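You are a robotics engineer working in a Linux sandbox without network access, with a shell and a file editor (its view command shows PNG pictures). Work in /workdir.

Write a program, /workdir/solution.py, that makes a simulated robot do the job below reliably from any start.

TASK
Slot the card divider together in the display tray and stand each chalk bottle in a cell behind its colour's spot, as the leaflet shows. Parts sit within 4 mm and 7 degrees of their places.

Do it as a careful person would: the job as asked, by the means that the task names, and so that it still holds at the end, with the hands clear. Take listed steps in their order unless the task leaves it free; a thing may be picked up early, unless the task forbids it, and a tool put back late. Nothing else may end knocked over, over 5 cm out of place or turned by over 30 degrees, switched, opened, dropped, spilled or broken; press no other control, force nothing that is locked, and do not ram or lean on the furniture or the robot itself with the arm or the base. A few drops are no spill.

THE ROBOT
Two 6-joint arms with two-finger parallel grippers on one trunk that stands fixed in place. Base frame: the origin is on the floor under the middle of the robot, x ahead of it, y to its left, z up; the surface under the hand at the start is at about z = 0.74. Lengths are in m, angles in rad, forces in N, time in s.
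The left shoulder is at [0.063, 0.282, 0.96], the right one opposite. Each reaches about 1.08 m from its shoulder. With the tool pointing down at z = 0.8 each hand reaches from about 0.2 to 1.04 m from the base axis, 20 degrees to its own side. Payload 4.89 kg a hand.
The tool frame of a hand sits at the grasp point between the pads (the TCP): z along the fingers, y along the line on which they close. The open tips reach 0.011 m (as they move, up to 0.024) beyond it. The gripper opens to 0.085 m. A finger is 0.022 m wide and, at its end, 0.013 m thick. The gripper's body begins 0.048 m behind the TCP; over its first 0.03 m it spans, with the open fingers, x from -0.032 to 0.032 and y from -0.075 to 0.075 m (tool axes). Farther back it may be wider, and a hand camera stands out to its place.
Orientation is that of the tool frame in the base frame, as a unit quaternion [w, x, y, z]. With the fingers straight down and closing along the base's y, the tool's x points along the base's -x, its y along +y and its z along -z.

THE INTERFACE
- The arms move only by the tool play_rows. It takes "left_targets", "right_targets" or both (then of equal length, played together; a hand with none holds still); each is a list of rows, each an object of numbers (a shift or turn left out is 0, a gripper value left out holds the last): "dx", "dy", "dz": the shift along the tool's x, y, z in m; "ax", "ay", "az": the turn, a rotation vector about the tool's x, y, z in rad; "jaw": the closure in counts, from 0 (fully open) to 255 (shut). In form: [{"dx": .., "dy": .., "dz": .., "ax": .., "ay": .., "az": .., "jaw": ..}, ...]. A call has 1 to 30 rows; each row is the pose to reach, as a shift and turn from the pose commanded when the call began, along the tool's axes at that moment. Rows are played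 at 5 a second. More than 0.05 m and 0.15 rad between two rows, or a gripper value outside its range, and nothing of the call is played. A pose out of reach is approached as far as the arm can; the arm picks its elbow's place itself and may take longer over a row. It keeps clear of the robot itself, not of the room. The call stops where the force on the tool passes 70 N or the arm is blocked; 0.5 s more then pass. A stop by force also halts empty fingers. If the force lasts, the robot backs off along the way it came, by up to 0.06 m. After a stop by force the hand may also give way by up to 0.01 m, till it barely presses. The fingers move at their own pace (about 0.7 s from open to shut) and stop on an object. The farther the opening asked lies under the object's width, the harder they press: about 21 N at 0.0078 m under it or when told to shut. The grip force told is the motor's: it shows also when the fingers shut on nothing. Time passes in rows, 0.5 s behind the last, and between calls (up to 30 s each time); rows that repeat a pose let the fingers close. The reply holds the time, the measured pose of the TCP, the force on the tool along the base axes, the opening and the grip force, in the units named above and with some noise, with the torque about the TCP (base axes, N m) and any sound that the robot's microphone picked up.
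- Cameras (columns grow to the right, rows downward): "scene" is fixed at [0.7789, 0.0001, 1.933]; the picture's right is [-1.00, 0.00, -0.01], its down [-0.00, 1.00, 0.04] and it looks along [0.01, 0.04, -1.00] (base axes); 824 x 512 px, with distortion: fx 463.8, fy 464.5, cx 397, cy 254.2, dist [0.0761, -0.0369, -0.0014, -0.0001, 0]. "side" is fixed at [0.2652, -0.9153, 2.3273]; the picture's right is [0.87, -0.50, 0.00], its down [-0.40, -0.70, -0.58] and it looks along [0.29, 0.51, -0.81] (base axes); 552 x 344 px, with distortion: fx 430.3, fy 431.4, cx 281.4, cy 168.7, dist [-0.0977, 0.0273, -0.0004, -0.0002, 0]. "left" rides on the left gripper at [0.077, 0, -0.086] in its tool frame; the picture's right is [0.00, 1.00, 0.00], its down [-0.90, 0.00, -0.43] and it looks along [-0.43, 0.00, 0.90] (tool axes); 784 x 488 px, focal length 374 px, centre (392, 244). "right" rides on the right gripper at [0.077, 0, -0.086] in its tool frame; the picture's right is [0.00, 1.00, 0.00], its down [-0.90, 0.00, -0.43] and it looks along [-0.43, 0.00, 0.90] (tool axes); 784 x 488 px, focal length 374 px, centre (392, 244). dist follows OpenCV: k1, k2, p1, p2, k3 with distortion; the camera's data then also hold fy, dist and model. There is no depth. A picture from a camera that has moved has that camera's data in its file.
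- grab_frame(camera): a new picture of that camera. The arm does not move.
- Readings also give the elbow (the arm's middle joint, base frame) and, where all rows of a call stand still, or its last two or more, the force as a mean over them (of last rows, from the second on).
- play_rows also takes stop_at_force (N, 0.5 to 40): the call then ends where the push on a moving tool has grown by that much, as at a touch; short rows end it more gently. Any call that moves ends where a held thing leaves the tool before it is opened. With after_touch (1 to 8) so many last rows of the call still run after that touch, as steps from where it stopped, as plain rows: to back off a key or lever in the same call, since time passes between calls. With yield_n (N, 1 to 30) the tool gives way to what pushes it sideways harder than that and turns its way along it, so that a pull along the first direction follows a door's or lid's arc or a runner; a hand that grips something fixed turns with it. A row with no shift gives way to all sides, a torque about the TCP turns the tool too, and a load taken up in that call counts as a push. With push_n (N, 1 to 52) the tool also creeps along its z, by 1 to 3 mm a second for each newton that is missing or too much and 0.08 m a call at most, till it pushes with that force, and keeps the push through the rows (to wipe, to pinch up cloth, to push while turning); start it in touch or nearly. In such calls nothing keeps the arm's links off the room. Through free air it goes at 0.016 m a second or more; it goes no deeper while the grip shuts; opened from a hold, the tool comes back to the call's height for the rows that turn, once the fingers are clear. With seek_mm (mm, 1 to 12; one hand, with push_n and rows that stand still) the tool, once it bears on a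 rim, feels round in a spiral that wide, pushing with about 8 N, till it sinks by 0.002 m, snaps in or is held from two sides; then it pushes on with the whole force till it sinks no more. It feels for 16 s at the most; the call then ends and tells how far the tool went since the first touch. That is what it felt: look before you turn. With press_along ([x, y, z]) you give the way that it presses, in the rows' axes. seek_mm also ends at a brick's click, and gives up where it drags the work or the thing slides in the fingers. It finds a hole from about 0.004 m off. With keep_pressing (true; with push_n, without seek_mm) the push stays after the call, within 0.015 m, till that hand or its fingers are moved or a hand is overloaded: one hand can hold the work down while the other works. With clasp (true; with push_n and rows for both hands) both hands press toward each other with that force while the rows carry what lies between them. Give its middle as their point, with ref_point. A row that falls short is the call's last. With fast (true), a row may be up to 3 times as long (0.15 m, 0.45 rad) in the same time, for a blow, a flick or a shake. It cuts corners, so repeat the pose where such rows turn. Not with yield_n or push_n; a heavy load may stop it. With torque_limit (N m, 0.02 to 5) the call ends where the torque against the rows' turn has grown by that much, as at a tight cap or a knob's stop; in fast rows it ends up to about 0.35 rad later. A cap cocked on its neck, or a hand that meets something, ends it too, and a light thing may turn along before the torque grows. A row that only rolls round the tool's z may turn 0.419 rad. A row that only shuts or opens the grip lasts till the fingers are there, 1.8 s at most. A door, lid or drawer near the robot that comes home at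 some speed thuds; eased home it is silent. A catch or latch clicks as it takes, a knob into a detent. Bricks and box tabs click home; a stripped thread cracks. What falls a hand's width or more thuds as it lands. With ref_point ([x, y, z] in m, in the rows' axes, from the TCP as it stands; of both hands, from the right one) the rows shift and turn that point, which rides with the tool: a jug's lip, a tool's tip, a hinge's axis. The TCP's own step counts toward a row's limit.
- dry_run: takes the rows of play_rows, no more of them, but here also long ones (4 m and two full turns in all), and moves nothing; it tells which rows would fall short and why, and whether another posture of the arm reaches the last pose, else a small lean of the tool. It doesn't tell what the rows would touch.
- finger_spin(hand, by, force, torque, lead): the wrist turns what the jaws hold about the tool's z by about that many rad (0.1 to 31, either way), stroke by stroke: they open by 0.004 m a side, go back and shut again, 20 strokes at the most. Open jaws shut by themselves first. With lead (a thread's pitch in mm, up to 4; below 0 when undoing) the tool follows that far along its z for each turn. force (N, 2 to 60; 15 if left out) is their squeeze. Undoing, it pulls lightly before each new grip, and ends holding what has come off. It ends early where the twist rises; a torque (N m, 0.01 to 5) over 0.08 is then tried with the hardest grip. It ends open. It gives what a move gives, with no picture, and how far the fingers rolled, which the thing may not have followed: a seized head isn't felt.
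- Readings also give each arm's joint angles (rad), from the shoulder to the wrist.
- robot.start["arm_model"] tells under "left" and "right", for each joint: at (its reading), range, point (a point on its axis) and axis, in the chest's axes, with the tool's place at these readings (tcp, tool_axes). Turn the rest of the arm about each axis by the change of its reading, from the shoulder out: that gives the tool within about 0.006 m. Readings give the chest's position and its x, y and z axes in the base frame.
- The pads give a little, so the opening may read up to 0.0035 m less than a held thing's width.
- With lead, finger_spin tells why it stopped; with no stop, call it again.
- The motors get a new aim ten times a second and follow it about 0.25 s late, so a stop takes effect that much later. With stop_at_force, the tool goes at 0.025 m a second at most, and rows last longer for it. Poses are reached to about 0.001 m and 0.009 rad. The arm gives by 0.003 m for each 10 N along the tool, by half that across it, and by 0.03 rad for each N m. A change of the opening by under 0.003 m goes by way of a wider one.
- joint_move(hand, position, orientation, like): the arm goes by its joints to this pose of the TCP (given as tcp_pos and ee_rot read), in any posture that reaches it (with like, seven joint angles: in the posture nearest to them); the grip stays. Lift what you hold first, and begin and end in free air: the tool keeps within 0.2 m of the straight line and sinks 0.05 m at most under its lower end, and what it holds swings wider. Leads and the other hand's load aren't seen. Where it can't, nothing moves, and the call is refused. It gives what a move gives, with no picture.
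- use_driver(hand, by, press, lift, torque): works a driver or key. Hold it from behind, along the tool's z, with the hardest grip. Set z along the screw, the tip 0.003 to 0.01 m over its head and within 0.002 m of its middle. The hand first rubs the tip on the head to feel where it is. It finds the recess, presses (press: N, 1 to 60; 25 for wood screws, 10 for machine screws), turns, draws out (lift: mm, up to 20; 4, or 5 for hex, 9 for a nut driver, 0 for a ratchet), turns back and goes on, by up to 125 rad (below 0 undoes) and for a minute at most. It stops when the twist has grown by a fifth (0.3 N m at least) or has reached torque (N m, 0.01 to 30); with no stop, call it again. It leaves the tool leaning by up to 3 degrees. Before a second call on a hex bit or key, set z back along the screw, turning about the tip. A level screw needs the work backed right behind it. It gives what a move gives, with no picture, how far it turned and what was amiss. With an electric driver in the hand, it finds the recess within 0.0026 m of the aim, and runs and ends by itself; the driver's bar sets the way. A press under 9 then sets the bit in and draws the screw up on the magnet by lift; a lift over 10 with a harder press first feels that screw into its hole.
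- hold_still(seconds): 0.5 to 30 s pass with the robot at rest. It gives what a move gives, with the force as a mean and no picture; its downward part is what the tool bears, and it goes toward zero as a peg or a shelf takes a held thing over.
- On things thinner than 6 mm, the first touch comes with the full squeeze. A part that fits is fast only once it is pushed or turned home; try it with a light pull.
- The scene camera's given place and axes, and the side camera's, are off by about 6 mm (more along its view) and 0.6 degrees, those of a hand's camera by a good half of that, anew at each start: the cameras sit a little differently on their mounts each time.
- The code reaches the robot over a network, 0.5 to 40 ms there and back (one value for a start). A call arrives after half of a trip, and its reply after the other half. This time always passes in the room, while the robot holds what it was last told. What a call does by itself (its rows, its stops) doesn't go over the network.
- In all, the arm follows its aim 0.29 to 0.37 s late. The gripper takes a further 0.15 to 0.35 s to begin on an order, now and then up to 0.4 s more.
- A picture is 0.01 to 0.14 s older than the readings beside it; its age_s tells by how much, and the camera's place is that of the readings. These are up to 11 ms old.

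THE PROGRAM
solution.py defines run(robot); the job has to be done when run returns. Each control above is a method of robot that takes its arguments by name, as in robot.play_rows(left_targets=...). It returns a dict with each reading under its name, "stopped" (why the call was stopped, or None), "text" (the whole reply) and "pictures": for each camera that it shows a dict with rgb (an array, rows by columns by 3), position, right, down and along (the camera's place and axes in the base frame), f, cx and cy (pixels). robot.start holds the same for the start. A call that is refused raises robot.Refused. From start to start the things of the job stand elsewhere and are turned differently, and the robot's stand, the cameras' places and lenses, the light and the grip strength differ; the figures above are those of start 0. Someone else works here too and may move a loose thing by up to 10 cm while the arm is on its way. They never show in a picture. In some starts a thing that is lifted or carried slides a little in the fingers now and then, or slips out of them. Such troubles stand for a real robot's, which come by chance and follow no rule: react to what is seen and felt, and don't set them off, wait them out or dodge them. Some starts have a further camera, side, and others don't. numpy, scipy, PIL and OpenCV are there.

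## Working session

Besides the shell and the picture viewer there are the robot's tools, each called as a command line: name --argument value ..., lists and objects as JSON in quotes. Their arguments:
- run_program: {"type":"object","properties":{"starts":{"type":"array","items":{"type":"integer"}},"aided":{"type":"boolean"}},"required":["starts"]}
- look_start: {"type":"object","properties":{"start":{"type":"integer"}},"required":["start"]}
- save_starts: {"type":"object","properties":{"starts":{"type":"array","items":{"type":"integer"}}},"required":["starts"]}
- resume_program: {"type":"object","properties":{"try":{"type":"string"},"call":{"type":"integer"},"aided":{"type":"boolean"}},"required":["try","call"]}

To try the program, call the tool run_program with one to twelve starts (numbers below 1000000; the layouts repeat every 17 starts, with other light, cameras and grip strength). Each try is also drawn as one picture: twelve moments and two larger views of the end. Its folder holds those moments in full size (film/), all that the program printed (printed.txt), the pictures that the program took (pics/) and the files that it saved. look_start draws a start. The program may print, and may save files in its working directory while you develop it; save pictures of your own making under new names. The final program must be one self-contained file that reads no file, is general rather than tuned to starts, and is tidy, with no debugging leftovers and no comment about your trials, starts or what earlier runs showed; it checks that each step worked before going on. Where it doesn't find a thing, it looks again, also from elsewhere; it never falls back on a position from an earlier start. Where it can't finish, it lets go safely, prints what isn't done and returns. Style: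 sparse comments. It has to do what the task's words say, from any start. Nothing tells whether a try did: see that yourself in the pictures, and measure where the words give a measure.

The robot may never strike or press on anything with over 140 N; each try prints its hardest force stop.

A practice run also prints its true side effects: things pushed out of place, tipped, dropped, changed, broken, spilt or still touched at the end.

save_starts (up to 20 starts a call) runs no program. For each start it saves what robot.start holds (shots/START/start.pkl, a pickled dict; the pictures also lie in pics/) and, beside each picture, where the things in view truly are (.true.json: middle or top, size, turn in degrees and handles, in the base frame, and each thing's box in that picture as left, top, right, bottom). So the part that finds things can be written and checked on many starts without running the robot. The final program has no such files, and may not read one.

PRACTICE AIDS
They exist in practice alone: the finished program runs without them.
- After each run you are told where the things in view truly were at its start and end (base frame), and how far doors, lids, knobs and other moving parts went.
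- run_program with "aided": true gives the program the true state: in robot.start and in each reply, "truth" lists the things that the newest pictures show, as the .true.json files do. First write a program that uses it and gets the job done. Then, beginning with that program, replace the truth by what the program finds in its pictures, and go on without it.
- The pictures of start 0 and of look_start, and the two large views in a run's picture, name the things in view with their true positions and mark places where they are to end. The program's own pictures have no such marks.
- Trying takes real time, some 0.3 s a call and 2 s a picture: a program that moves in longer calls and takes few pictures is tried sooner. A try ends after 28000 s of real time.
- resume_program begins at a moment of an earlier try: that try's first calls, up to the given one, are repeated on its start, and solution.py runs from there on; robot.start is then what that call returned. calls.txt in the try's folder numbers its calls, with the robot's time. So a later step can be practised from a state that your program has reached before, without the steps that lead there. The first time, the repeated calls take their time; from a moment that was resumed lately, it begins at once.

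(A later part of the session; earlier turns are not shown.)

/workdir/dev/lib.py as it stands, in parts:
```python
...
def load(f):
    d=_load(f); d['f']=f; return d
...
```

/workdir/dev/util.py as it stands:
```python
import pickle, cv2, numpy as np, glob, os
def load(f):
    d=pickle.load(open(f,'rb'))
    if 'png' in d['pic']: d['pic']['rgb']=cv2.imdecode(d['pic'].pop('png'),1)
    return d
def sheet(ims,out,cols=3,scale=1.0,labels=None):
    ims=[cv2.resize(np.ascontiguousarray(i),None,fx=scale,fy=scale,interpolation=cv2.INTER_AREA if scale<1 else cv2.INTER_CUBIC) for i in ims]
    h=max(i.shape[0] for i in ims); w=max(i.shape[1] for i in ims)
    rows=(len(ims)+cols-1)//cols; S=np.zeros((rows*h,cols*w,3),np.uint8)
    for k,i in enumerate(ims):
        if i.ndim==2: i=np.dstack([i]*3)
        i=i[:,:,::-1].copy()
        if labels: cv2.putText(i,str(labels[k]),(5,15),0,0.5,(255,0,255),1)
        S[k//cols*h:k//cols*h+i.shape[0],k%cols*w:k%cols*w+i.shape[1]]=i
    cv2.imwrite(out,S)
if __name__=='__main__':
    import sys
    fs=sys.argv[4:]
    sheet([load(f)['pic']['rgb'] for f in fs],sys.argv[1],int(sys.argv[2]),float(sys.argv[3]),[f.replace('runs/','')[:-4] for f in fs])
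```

run_program --starts '[0,1,2,3,4,5,6,7,8,9,10,12]' --aided true

```text
start 0: the program ran to its end; ended at 279 s after 121 calls; force stops 0; side effects: none; picture: runs/020_start0/film.png
truly, at the start (base frame, m): long divider strip middle [0.95, 0.401, 0.783], turned -74.0 degrees; short divider strip middle [0.791, 0.357, 0.783], turned -74.0 degrees; short divider strip middle [0.844, 0.372, 0.783], turned -74.0 degrees; short divider strip middle [0.897, 0.387, 0.783], turned -74.0 degrees; red chalk bottle middle [0.751, -0.365, 0.795], turned 135.0 degrees; red chalk bottle middle [0.617, -0.384, 0.795], turned -5.0 degrees; yellow chalk bottle middle [0.646, -0.158, 0.795], turned -86.0 degrees; yellow chalk bottle middle [0.963, -0.206, 0.795], turned -125.0 degrees; blue chalk bottle middle [0.875, -0.09, 0.795], turned 41.0 degrees; blue chalk bottle middle [0.819, -0.276, 0.795], turned 127.0 degrees; green chalk bottle middle [0.751, -0.159, 0.795], turned -50.0 degrees; green chalk bottle middle [0.66, -0.237, 0.795], turned -16.0 degrees; display tray middle [0.74, 0.05, 0.775], turned -90.0 degrees; grooved block middle [0.871, 0.379, 0.752], turned -74.0 degrees
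truly, at the end (base frame, m): long divider strip middle [0.996, 0.417, 0.756], turned -74.0 degrees; short divider strip middle [0.784, 0.317, 0.799], turned -63.0 degrees; short divider strip middle [0.806, 0.2, 0.756], turned -29.0 degrees; short divider strip middle [0.93, 0.4, 0.765], turned -73.0 degrees; red chalk bottle middle [0.751, -0.365, 0.795], turned 135.0 degrees; red chalk bottle middle [0.617, -0.384, 0.795], turned -5.0 degrees; yellow chalk bottle middle [0.646, -0.158, 0.795], turned -86.0 degrees; yellow chalk bottle middle [0.963, -0.206, 0.795], turned -125.0 degrees; blue chalk bottle middle [0.875, -0.09, 0.795], turned 41.0 degrees; blue chalk bottle middle [0.819, -0.276, 0.795], turned 127.0 degrees; green chalk bottle middle [0.751, -0.159, 0.795], turned -50.0 degrees; green chalk bottle middle [0.66, -0.237, 0.795], turned -16.0 degrees; grooved block middle [0.871, 0.379, 0.752], turned -74.0 degrees
The divider is built and all bottles stand in their cells.

start 1: the program ran to its end; ended at 294 s after 123 calls; force stops 0; side effects: none; picture: runs/020_start1/film.png
truly, at the start (base frame, m): long divider strip middle [0.804, 0.282, 0.783], turned -70.0 degrees; short divider strip middle [0.649, 0.226, 0.783], turned -70.0 degrees; short divider strip middle [0.701, 0.245, 0.783], turned -70.0 degrees; short divider strip middle [0.753, 0.264, 0.783], turned -70.0 degrees; red chalk bottle middle [0.805, -0.486, 0.795], turned 174.0 degrees; red chalk bottle middle [0.64, -0.518, 0.795], turned -18.0 degrees; yellow chalk bottle middle [0.638, -0.305, 0.795], turned -62.0 degrees; yellow chalk bottle middle [0.948, -0.377, 0.795], turned -119.0 degrees; blue chalk bottle middle [0.719, -0.317, 0.795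], turned 34.0 degrees; blue chalk bottle middle [0.858, -0.416, 0.795], turned 78.0 degrees; green chalk bottle middle [0.901, -0.252, 0.795], turned 160.0 degrees; green chalk bottle middle [0.737, -0.398, 0.795], turned -14.0 degrees; grooved block middle [0.727, 0.254, 0.752], turned -70.0 degrees; display tray middle [0.74, -0.1, 0.775], turned -90.0 degrees
truly, at the end (base frame, m): long divider strip middle [0.847, 0.297, 0.757], turned -70.0 degrees; short divider strip middle [0.678, 0.071, 0.745], turned -14.0 degrees; short divider strip middle [0.658, 0.227, 0.765], turned -68.0 degrees; short divider strip middle [0.746, 0.262, 0.799], turned -74.0 degrees; red chalk bottle middle [0.805, -0.486, 0.795], turned 174.0 degrees; red chalk bottle middle [0.64, -0.518, 0.795], turned -18.0 degrees; yellow chalk bottle middle [0.638, -0.305, 0.795], turned -62.0 degrees; yellow chalk bottle middle [0.948, -0.377, 0.795], turned -119.0 degrees; blue chalk bottle middle [0.719, -0.317, 0.795], turned 34.0 degrees; blue chalk bottle middle [0.858, -0.416, 0.795], turned 78.0 degrees; green chalk bottle middle [0.901, -0.252, 0.795], turned 160.0 degrees; green chalk bottle middle [0.737, -0.398, 0.795], turned -14.0 degrees; grooved block middle [0.725, 0.254, 0.752], turned -70.0 degrees
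The divider is built and all bottles stand in their cells.

start 2: the program ran to its end; ended at 371 s after 154 calls; force stops 0; side effects: none; picture: runs/020_start2/film.png
truly, at the start (base frame, m): long divider strip middle [0.942, 0.278, 0.783], turned -107.0 degrees; short divider strip middle [0.784, 0.326, 0.783], turned -107.0 degrees; short divider strip middle [0.837, 0.31, 0.783], turned -107.0 degrees; short divider strip middle [0.889, 0.294, 0.783], turned -107.0 degrees; red chalk bottle middle [0.794, -0.386, 0.795], turned 148.0 degrees; red chalk bottle middle [0.678, -0.389, 0.795], turned -8.0 degrees; yellow chalk bottle middle [0.71, -0.222, 0.795], turned -87.0 degrees; yellow chalk bottle middle [0.883, -0.358, 0.795], turned -95.0 degrees; blue chalk bottle middle [0.79, -0.229, 0.795], turned 46.0 degrees; blue chalk bottle middle [0.777, -0.309, 0.795], turned 93.0 degrees; green chalk bottle middle [0.922, -0.219, 0.795], turned -149.0 degrees; green chalk bottle middle [0.673, -0.304, 0.795], turned -15.0 degrees; display tray middle [0.79, 0.0, 0.775], turned -90.0 degrees; grooved block middle [0.863, 0.302, 0.752], turned -107.0 degrees
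truly, at the end (base frame, m): long divider strip middle [0.776, 0.0, 0.751], turned 90.0 degrees; short divider strip middle [0.742, 0.337, 0.758], turned -107.0 degrees; short divider strip middle [0.806, 0.319, 0.765], turned -107.0 degrees; short divider strip middle [0.789, 0.083, 0.781], turned 0.0 degrees; red chalk bottle middle [0.794, -0.386, 0.795], turned 148.0 degrees; red chalk bottle middle [0.678, -0.389, 0.795], turned -8.0 degrees; yellow chalk bottle middle [0.71, -0.222, 0.795], turned -87.0 degrees; yellow chalk bottle middle [0.883, -0.358, 0.795], turned -95.0 degrees; blue chalk bottle middle [0.79, -0.229, 0.795], turned 46.0 degrees; blue chalk bottle middle [0.777, -0.309, 0.795], turned 93.0 degrees; green chalk bottle middle [0.922, -0.219, 0.795], turned -149.0 degrees; green chalk bottle middle [0.673, -0.304, 0.795], turned -15.0 degrees; grooved block middle [0.862, 0.302, 0.752], turned -107.0 degrees
NUDGED set_long_strip/carry_strip 3 True
The long strip alone [0.79, 0.0, 0.785] 90.0 0
The long strip alone [0.79, 0.0, 0.785] 90.0 0
The long strip alone [0.791, 0.0, 0.785] 90.0 0
The divider is built and all bottles stand in their cells.

start 3: the program ran to its end; ended at 360 s after 155 calls; force stops 0; side effects: none; picture: runs/020_start3/film.png
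truly, at the start (base frame, m): long divider strip middle [0.902, 0.225, 0.783], turned -98.0 degrees; short divider strip middle [0.738, 0.248, 0.783], turned -98.0 degrees; short divider strip middle [0.793, 0.24, 0.783], turned -98.0 degrees; short divider strip middle [0.847, 0.233, 0.783], turned -98.0 degrees; red chalk bottle middle [0.83, -0.497, 0.795], turned 123.0 degrees; red chalk bottle middle [0.725, -0.486, 0.795], turned 19.0 degrees; yellow chalk bottle middle [0.729, -0.329, 0.795], turned -81.0 degrees; yellow chalk bottle middle [0.962, -0.422, 0.795], turned -146.0 degrees; blue chalk bottle middle [0.912, -0.257, 0.795], turned -177.0 degrees; blue chalk bottle middle [0.799, -0.369, 0.795], turned 95.0 degrees; green chalk bottle middle [0.892, -0.335, 0.795], turned -159.0 degrees; green chalk bottle middle [0.73, -0.401, 0.795], turned -25.0 degrees; display tray middle [0.79, -0.1, 0.775], turned -90.0 degrees; grooved block middle [0.82, 0.236, 0.752], turned -98.0 degrees
truly, at the end (base frame, m): long divider strip middle [0.913, 0.223, 0.799], turned -98.0 degrees; short divider strip middle [0.768, 0.242, 0.781], turned -98.0 degrees; short divider strip middle [0.799, 0.24, 0.787], turned -98.0 degrees; short divider strip middle [0.79, -0.087, 0.81], turned -32.0 degrees; red chalk bottle middle [0.83, -0.497, 0.795], turned 123.0 degrees; red chalk bottle middle [0.725, -0.486, 0.795], turned 19.0 degrees; yellow chalk bottle middle [0.729, -0.329, 0.795], turned -81.0 degrees; yellow chalk bottle middle [0.962, -0.422, 0.795], turned -146.0 degrees; blue chalk bottle middle [0.912, -0.257, 0.795], turned -177.0 degrees; blue chalk bottle middle [0.799, -0.369, 0.795], turned 95.0 degrees; green chalk bottle middle [0.892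, -0.335, 0.795], turned -159.0 degrees; green chalk bottle middle [0.73, -0.401, 0.795], turned -25.0 degrees; grooved block middle [0.822, 0.236, 0.752], turned -98.0 degrees
The divider is built and all bottles stand in their cells.

start 4: the program ran to its end; ended at 326 s after 140 calls; force stops 0; side effects: none; picture: runs/020_start4/film.png
truly, at the start (base frame, m): long divider strip middle [0.869, 0.178, 0.783], turned -104.0 degrees; short divider strip middle [0.709, 0.219, 0.783], turned -104.0 degrees; short divider strip middle [0.762, 0.205, 0.783], turned -104.0 degrees; short divider strip middle [0.816, 0.192, 0.783], turned -104.0 degrees; red chalk bottle middle [0.827, -0.587, 0.795], turned 133.0 degrees; red chalk bottle middle [0.719, -0.582, 0.795], turned 10.0 degrees; yellow chalk bottle middle [0.658, -0.359, 0.795], turned -52.0 degrees; yellow chalk bottle middle [0.868, -0.497, 0.795], turned -105.0 degrees; blue chalk bottle middle [0.735, -0.385, 0.795], turned 75.0 degrees; blue chalk bottle middle [0.777, -0.475, 0.795], turned 90.0 degrees; green chalk bottle middle [0.923, -0.314, 0.795], turned 93.0 degrees; green chalk bottle middle [0.638, -0.446, 0.795], turned -147.0 degrees; grooved block middle [0.789, 0.198, 0.752], turned -104.0 degrees; display tray middle [0.74, -0.15, 0.775], turned -90.0 degrees
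truly, at the end (base frame, m): long divider strip middle [0.754, -0.149, 0.751], turned -90.0 degrees; short divider strip middle [0.657, 0.229, 0.755], turned -104.0 degrees; short divider strip middle [0.734, 0.213, 0.765], turned -103.0 degrees; short divider strip middle [0.783, 0.198, 0.768], turned -104.0 degrees; red chalk bottle middle [0.827, -0.587, 0.795], turned 133.0 degrees; red chalk bottle middle [0.719, -0.582, 0.795], turned 10.0 degrees; yellow chalk bottle middle [0.658, -0.359, 0.795], turned -52.0 degrees; yellow chalk bottle middle [0.868, -0.497, 0.795], turned -105.0 degrees; blue chalk bottle middle [0.735, -0.385, 0.795], turned 75.0 degrees; blue chalk bottle middle [0.777, -0.475, 0.795], turned 90.0 degrees; green chalk bottle middle [0.923, -0.314, 0.795], turned 93.0 degrees; green chalk bottle middle [0.638, -0.446, 0.795], turned -147.0 degrees; grooved block middle [0.789, 0.198, 0.752], turned -104.0 degrees; display tray middle [0.74, -0.15, 0.775], turned -90.0 degrees
The long strip alone [0.754, -0.149, 0.751] -90.0 90
The divider is built and all bottles stand in their cells.

start 5: the program ran to its end; ended at 289 s after 125 calls; force stops 0; side effects: none; picture: runs/020_start5/film.png
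truly, at the start (base frame, m): long divider strip middle [0.937, 0.11, 0.783], turned -97.0 degrees; short divider strip middle [0.774, 0.131, 0.783], turned -97.0 degrees; short divider strip middle [0.828, 0.124, 0.783], turned -97.0 degrees; short divider strip middle [0.883, 0.117, 0.783], turned -97.0 degrees; red chalk bottle middle [0.801, -0.5, 0.795], turned 147.0 degrees; red chalk bottle middle [0.634, -0.527, 0.795], turned 25.0 degrees; yellow chalk bottle middle [0.621, -0.295, 0.795], turned -64.0 degrees; yellow chalk bottle middle [0.908, -0.302, 0.795], turned -72.0 degrees; blue chalk bottle middle [0.718, -0.301, 0.795], turned 44.0 degrees; blue chalk bottle middle [0.805, -0.402, 0.795], turned 77.0 degrees; green chalk bottle middle [0.821, -0.299, 0.795], turned -143.0 degrees; green chalk bottle middle [0.666, -0.387, 0.795], turned -29.0 degrees; display tray middle [0.74, -0.1, 0.775], turned -90.0 degrees; grooved block middle [0.856, 0.12, 0.752], turned -97.0 degrees
truly, at the end (base frame, m): long divider strip middle [0.809, -0.023, 0.784], turned -85.0 degrees; short divider strip middle [0.756, 0.037, 0.763], turned -1.0 degrees; short divider strip middle [0.826, 0.121, 0.783], turned -95.0 degrees; short divider strip middle [0.918, 0.112, 0.765], turned -96.0 degrees; red chalk bottle middle [0.801, -0.5, 0.795], turned 147.0 degrees; red chalk bottle middle [0.634, -0.527, 0.795], turned 25.0 degrees; yellow chalk bottle middle [0.621, -0.295, 0.795], turned -64.0 degrees; yellow chalk bottle middle [0.908, -0.302, 0.795], turned -72.0 degrees; blue chalk bottle middle [0.718, -0.301, 0.795], turned 44.0 degrees; blue chalk bottle middle [0.805, -0.402, 0.795], turned 77.0 degrees; green chalk bottle middle [0.821, -0.299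, 0.795], turned -143.0 degrees; green chalk bottle middle [0.666, -0.387, 0.795], turned -29.0 degrees
The divider is built and all bottles stand in their cells.

start 6: the program ran to its end; ended at 282 s after 121 calls; force stops 0; side effects: none; picture: runs/020_start6/film.png
truly, at the start (base frame, m): long divider strip middle [0.917, 0.31, 0.783], turned -107.0 degrees; short divider strip middle [0.76, 0.359, 0.783], turned -107.0 degrees; short divider strip middle [0.812, 0.343, 0.783], turned -107.0 degrees; short divider strip middle [0.865, 0.326, 0.783], turned -107.0 degrees; red chalk bottle middle [0.8, -0.398, 0.795], turned 134.0 degrees; red chalk bottle middle [0.68, -0.439, 0.795], turned 35.0 degrees; yellow chalk bottle middle [0.646, -0.224, 0.795], turned -104.0 degrees; yellow chalk bottle middle [0.846, -0.319, 0.795], turned -121.0 degrees; blue chalk bottle middle [0.747, -0.201, 0.795], turned 65.0 degrees; blue chalk bottle middle [0.736, -0.289, 0.795], turned 98.0 degrees; green chalk bottle middle [0.862, -0.211, 0.795], turned 169.0 degrees; green chalk bottle middle [0.652, -0.359, 0.795], turned -21.0 degrees; grooved block middle [0.838, 0.335, 0.752], turned -107.0 degrees; display tray middle [0.74, 0.0, 0.775], turned -90.0 degrees
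truly, at the end (base frame, m): long divider strip middle [0.752, 0.072, 0.792], turned -90.0 degrees; short divider strip middle [0.701, 0.269, 0.754], turned -69.0 degrees; short divider strip middle [0.742, 0.054, 0.796], turned -16.0 degrees; short divider strip middle [0.742, 0.027, 0.795], turned -57.0 degrees; red chalk bottle middle [0.8, -0.398, 0.795], turned 134.0 degrees; red chalk bottle middle [0.68, -0.439, 0.795], turned 35.0 degrees; yellow chalk bottle middle [0.646, -0.224, 0.795], turned -104.0 degrees; yellow chalk bottle middle [0.846, -0.319, 0.795], turned -121.0 degrees; blue chalk bottle middle [0.747, -0.201, 0.795], turned 65.0 degrees; blue chalk bottle middle [0.736, -0.289, 0.795], turned 98.0 degrees; green chalk bottle middle [0.862, -0.211, 0.795], turned 169.0 degrees; green chalk bottle middle [0.652, -0.359, 0.795], turned -21.0 degrees; grooved block middle [0.838, 0.335, 0.752], turned -107.0 degrees
The divider is built and all bottles stand in their cells.

start 7: the program ran to its end; ended at 366 s after 156 calls; force stops 0; side effects: none; picture: runs/020_start7/film.png
truly, at the start (base frame, m): long divider strip middle [0.9, 0.141, 0.783], turned -108.0 degrees; short divider strip middle [0.743, 0.191, 0.783], turned -108.0 degrees; short divider strip middle [0.795, 0.174, 0.783], turned -108.0 degrees; short divider strip middle [0.848, 0.157, 0.783], turned -108.0 degrees; red chalk bottle middle [0.844, -0.527, 0.795], turned 142.0 degrees; red chalk bottle middle [0.662, -0.485, 0.795], turned 9.0 degrees; yellow chalk bottle middle [0.643, -0.335, 0.795], turned -95.0 degrees; yellow chalk bottle middle [0.843, -0.4, 0.795], turned -55.0 degrees; blue chalk bottle middle [0.735, -0.319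, 0.795], turned 34.0 degrees; blue chalk bottle middle [0.741, -0.4, 0.795], turned 82.0 degrees; green chalk bottle middle [0.909, -0.286, 0.795], turned 41.0 degrees; green chalk bottle middle [0.66, -0.41, 0.795], turned -43.0 degrees; grooved block middle [0.822, 0.166, 0.752], turned -108.0 degrees; display tray middle [0.74, -0.1, 0.775], turned -90.0 degrees
truly, at the end (base frame, m): long divider strip middle [0.903, 0.141, 0.783], turned -108.0 degrees; short divider strip middle [0.694, 0.096, 0.756], turned -56.0 degrees; short divider strip middle [0.825, 0.167, 0.78], turned -108.0 degrees; short divider strip middle [0.855, 0.155, 0.788], turned -108.0 degrees; red chalk bottle middle [0.844, -0.527, 0.795], turned 142.0 degrees; red chalk bottle middle [0.662, -0.485, 0.795], turned 9.0 degrees; yellow chalk bottle middle [0.643, -0.335, 0.795], turned -95.0 degrees; yellow chalk bottle middle [0.843, -0.4, 0.795], turned -55.0 degrees; blue chalk bottle middle [0.735, -0.319, 0.795], turned 34.0 degrees; blue chalk bottle middle [0.741, -0.4, 0.795], turned 82.0 degrees; green chalk bottle middle [0.909, -0.286, 0.795], turned 41.0 degrees; green chalk bottle middle [0.66, -0.41, 0.795], turned -43.0 degrees
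LOST 102.1 call 39 take_strip [0.9027 0.1438 0.9129]
The divider is built and all bottles stand in their cells.

start 8: the program ran to its end; ended at 238 s after 97 calls; force stops 0; side effects: none; picture: runs/020_start8/film.png
truly, at the start (base frame, m): long divider strip middle [0.919, 0.151, 0.783], turned -79.0 degrees; short divider strip middle [0.757, 0.12, 0.783], turned -79.0 degrees; short divider strip middle [0.811, 0.13, 0.783], turned -79.0 degrees; short divider strip middle [0.865, 0.141, 0.783], turned -79.0 degrees; red chalk bottle middle [0.886, -0.536, 0.795], turned 128.0 degrees; red chalk bottle middle [0.756, -0.512, 0.795], turned 19.0 degrees; yellow chalk bottle middle [0.717, -0.308, 0.795], turned -107.0 degrees; yellow chalk bottle middle [1.064, -0.362, 0.795], turned -81.0 degrees; blue chalk bottle middle [0.812, -0.33, 0.795], turned -79.0 degrees; blue chalk bottle middle [0.889, -0.444, 0.795], turned 69.0 degrees; green chalk bottle middle [0.971, -0.318, 0.795], turned -163.0 degrees; green chalk bottle middle [0.775, -0.41, 0.795], turned -69.0 degrees; grooved block middle [0.838, 0.135, 0.752], turned -79.0 degrees; display tray middle [0.84, -0.1, 0.775], turned -90.0 degrees
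truly, at the end (base frame, m): long divider strip middle [0.962, 0.158, 0.757], turned -79.0 degrees; short divider strip middle [0.757, 0.12, 0.783], turned -79.0 degrees; short divider strip middle [0.811, 0.13, 0.783], turned -79.0 degrees; short divider strip middle [0.865, 0.141, 0.783], turned -79.0 degrees; red chalk bottle middle [0.886, -0.536, 0.795], turned 128.0 degrees; red chalk bottle middle [0.756, -0.512, 0.795], turned 19.0 degrees; yellow chalk bottle middle [0.717, -0.308, 0.795], turned -107.0 degrees; yellow chalk bottle middle [1.064, -0.362, 0.795], turned -81.0 degrees; blue chalk bottle middle [0.812, -0.33, 0.795], turned -79.0 degrees; blue chalk bottle middle [0.889, -0.444, 0.795], turned 69.0 degrees; green chalk bottle middle [0.971, -0.318, 0.795], turned -163.0 degrees; green chalk bottle middle [0.775, -0.41, 0.795], turned -69.0 degrees
LOST 103.5 call 39 set_long_strip/carry_strip/take_strip [0.9176 0.1546 0.9163]
Not finished: no strip could be taken from the block. Still to place: 4 of the 4 strips and 8 of the 8 bottles.

start 9: the program ran to its end; ended at 309 s after 132 calls; force stops 0; side effects: none; picture: runs/020_start9/film.png
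truly, at the start (base frame, m): long divider strip middle [0.995, 0.373, 0.783], turned -110.0 degrees; short divider strip middle [0.84, 0.428, 0.783], turned -110.0 degrees; short divider strip middle [0.892, 0.409, 0.783], turned -110.0 degrees; short divider strip middle [0.943, 0.391, 0.783], turned -110.0 degrees; red chalk bottle middle [0.883, -0.351, 0.795], turned -11.0 degrees; red chalk bottle middle [0.721, -0.35, 0.795], turned 21.0 degrees; yellow chalk bottle middle [0.759, -0.128, 0.795], turned -105.0 degrees; yellow chalk bottle middle [0.964, -0.28, 0.795], turned -116.0 degrees; blue chalk bottle middle [0.838, -0.15, 0.795], turned 37.0 degrees; blue chalk bottle middle [0.856, -0.26, 0.795], turned 111.0 degrees; green chalk bottle middle [0.988, -0.117, 0.795], turned -146.0 degrees; green chalk bottle middle [0.746, -0.267, 0.795], turned -78.0 degrees; display tray middle [0.84, 0.05, 0.775], turned -90.0 degrees
truly, at the end (base frame, m): long divider strip middle [0.855, 0.049, 0.751], turned 90.0 degrees; short divider strip middle [0.799, 0.443, 0.757], turned -111.0 degrees; short divider strip middle [0.895, 0.407, 0.783], turned -111.0 degrees; short divider strip middle [0.95, 0.388, 0.799], turned -112.0 degrees; red chalk bottle middle [0.883, -0.351, 0.795], turned -11.0 degrees; red chalk bottle middle [0.721, -0.35, 0.795], turned 21.0 degrees; yellow chalk bottle middle [0.759, -0.128, 0.795], turned -105.0 degrees; yellow chalk bottle middle [0.964, -0.28, 0.795], turned -116.0 degrees; blue chalk bottle middle [0.838, -0.15, 0.795], turned 37.0 degrees; blue chalk bottle middle [0.856, -0.26, 0.795], turned 111.0 degrees; green chalk bottle middle [0.988, -0.117, 0.795], turned -146.0 degrees; green chalk bottle middle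 [0.746, -0.267, 0.795], turned -78.0 degrees; grooved block middle [0.919, 0.401, 0.752], turned -111.0 degrees
The long strip alone [0.855, 0.049, 0.751] 90.0 90
The divider is built and all bottles stand in their cells.

start 10: the program ran to its end; ended at 335 s after 140 calls; force stops 0; side effects: none; picture: runs/020_start10/film.png
truly, at the start (base frame, m): long divider strip middle [0.89, 0.293, 0.783], turned -91.0 degrees; short divider strip middle [0.725, 0.295, 0.783], turned -91.0 degrees; short divider strip middle [0.78, 0.295, 0.783], turned -91.0 degrees; short divider strip middle [0.835, 0.294, 0.783], turned -91.0 degrees; red chalk bottle middle [0.891, -0.355, 0.795], turned 132.0 degrees; red chalk bottle middle [0.724, -0.396, 0.795], turned -17.0 degrees; yellow chalk bottle middle [0.697, -0.172, 0.795], turned -94.0 degrees; yellow chalk bottle middle [0.936, -0.266, 0.795], turned -61.0 degrees; blue chalk bottle middle [0.811, -0.144, 0.795], turned 59.0 degrees; blue chalk bottle middle [0.79, -0.295, 0.795], turned 126.0 degrees; green chalk bottle middle [0.924, -0.168, 0.795], turned -22.0 degrees; green chalk bottle middle [0.678, -0.274, 0.795], turned -59.0 degrees; display tray middle [0.79, 0.05, 0.775], turned -90.0 degrees
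truly, at the end (base frame, m): long divider strip middle [0.805, 0.05, 0.751], turned -90.0 degrees; short divider strip middle [0.682, 0.299, 0.757], turned -91.0 degrees; short divider strip middle [0.774, 0.292, 0.799], turned -94.0 degrees; short divider strip middle [0.881, 0.294, 0.765], turned -90.0 degrees; red chalk bottle middle [0.891, -0.355, 0.795], turned 132.0 degrees; red chalk bottle middle [0.724, -0.396, 0.795], turned -17.0 degrees; yellow chalk bottle middle [0.697, -0.172, 0.795], turned -94.0 degrees; yellow chalk bottle middle [0.936, -0.266, 0.795], turned -61.0 degrees; blue chalk bottle middle [0.811, -0.144, 0.795], turned 59.0 degrees; blue chalk bottle middle [0.79, -0.295, 0.795], turned 126.0 degrees; green chalk bottle middle [0.924, -0.168, 0.795], turned -22.0 degrees; green chalk bottle middle [0.678, -0.274, 0.795], turned -59.0 degrees; grooved block middle [0.807, 0.294, 0.752], turned -91.0 degrees
The long strip alone [0.79, 0.05, 0.785] -90.0 0
The long strip alone [0.789, 0.05, 0.785] -90.0 0
The long strip alone [0.805, 0.05, 0.751] -90.0 90
The divider is built and all bottles stand in their cells.

start 12: the program ran to its end; ended at 199 s after 71 calls; force stops 0; side effects: none; picture: runs/020_start12/film.png
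truly, at the start (base frame, m): long divider strip middle [0.97, 0.273, 0.783], turned -56.0 degrees; short divider strip middle [0.833, 0.182, 0.783], turned -56.0 degrees; short divider strip middle [0.878, 0.212, 0.783], turned -56.0 degrees; short divider strip middle [0.924, 0.243, 0.783], turned -56.0 degrees; red chalk bottle middle [0.856, -0.47, 0.795], turned 142.0 degrees; red chalk bottle middle [0.775, -0.458, 0.795], turned 14.0 degrees; yellow chalk bottle middle [0.679, -0.226, 0.795], turned -107.0 degrees; yellow chalk bottle middle [0.918, -0.35, 0.795], turned -140.0 degrees; blue chalk bottle middle [0.769, -0.267, 0.795], turned 36.0 degrees; blue chalk bottle middle [0.828, -0.361, 0.795], turned 59.0 degrees; green chalk bottle middle [0.957, -0.272, 0.795], turned 158.0 degrees; green chalk bottle middle [0.706, -0.393, 0.795], turned 79.0 degrees; display tray middle [0.79, -0.05, 0.775], turned -90.0 degrees
truly, at the end (base frame, m): long divider strip middle [0.915, 0.202, 0.785], turned -56.0 degrees; short divider strip middle [0.805, -0.054, 0.751], turned 90.0 degrees; short divider strip middle [0.875, 0.21, 0.783], turned -56.0 degrees; short divider strip middle [0.926, 0.243, 0.783], turned -56.0 degrees; red chalk bottle middle [0.856, -0.47, 0.795], turned 142.0 degrees; red chalk bottle middle [0.775, -0.458, 0.795], turned 14.0 degrees; yellow chalk bottle middle [0.679, -0.226, 0.795], turned -107.0 degrees; yellow chalk bottle middle [0.918, -0.35, 0.795], turned -140.0 degrees; blue chalk bottle middle [0.769, -0.267, 0.795], turned 36.0 degrees; blue chalk bottle middle [0.828, -0.361, 0.795], turned 59.0 degrees; green chalk bottle middle [0.957, -0.272, 0.795], turned 158.0 degrees; green chalk bottle middle [0.706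, -0.393, 0.795], turned 79.0 degrees
LOST 103.2 call 40 set_long_strip/carry_strip [0.8472 0.1055 0.9154]
Not finished: the right hand missed the long strip. Still to place: 4 of the 4 strips and 8 of the 8 bottles.
```

```bash
cd /workdir && grep -h LANDED runs/020_start*/log.txt | wc -l && python3 - <<'E'
import sys; sys.path.insert(0,'dev')
from lib import *
# zoom on a flat short strip and a leaning long strip for their outline
a=load('runs/019_start25/021_left_take_strip.pkl')['pic']['rgb'][0:160,250:550]
b=load('runs/019_start29/016_left_take_strip.pkl')['pic']['rgb'][70:230,210:610]
c=load('runs/019_start29/013_left_take_strip.pkl')['pic']['rgb'][40:330,130:660]
d=load('runs/019_start25/016_left_take_strip.pkl')['pic']['rgb'][40:330,200:600]
sheet([cv2.resize(a,None,fx=2,fy=2),cv2.resize(b,None,fx=2,fy=2),cv2.resize(c,None,fx=1.5,fy=1.5),cv2.resize(d,None,fx=1.5,fy=1.5)],'v/a.png',2,1)
E
```

```text
34
```

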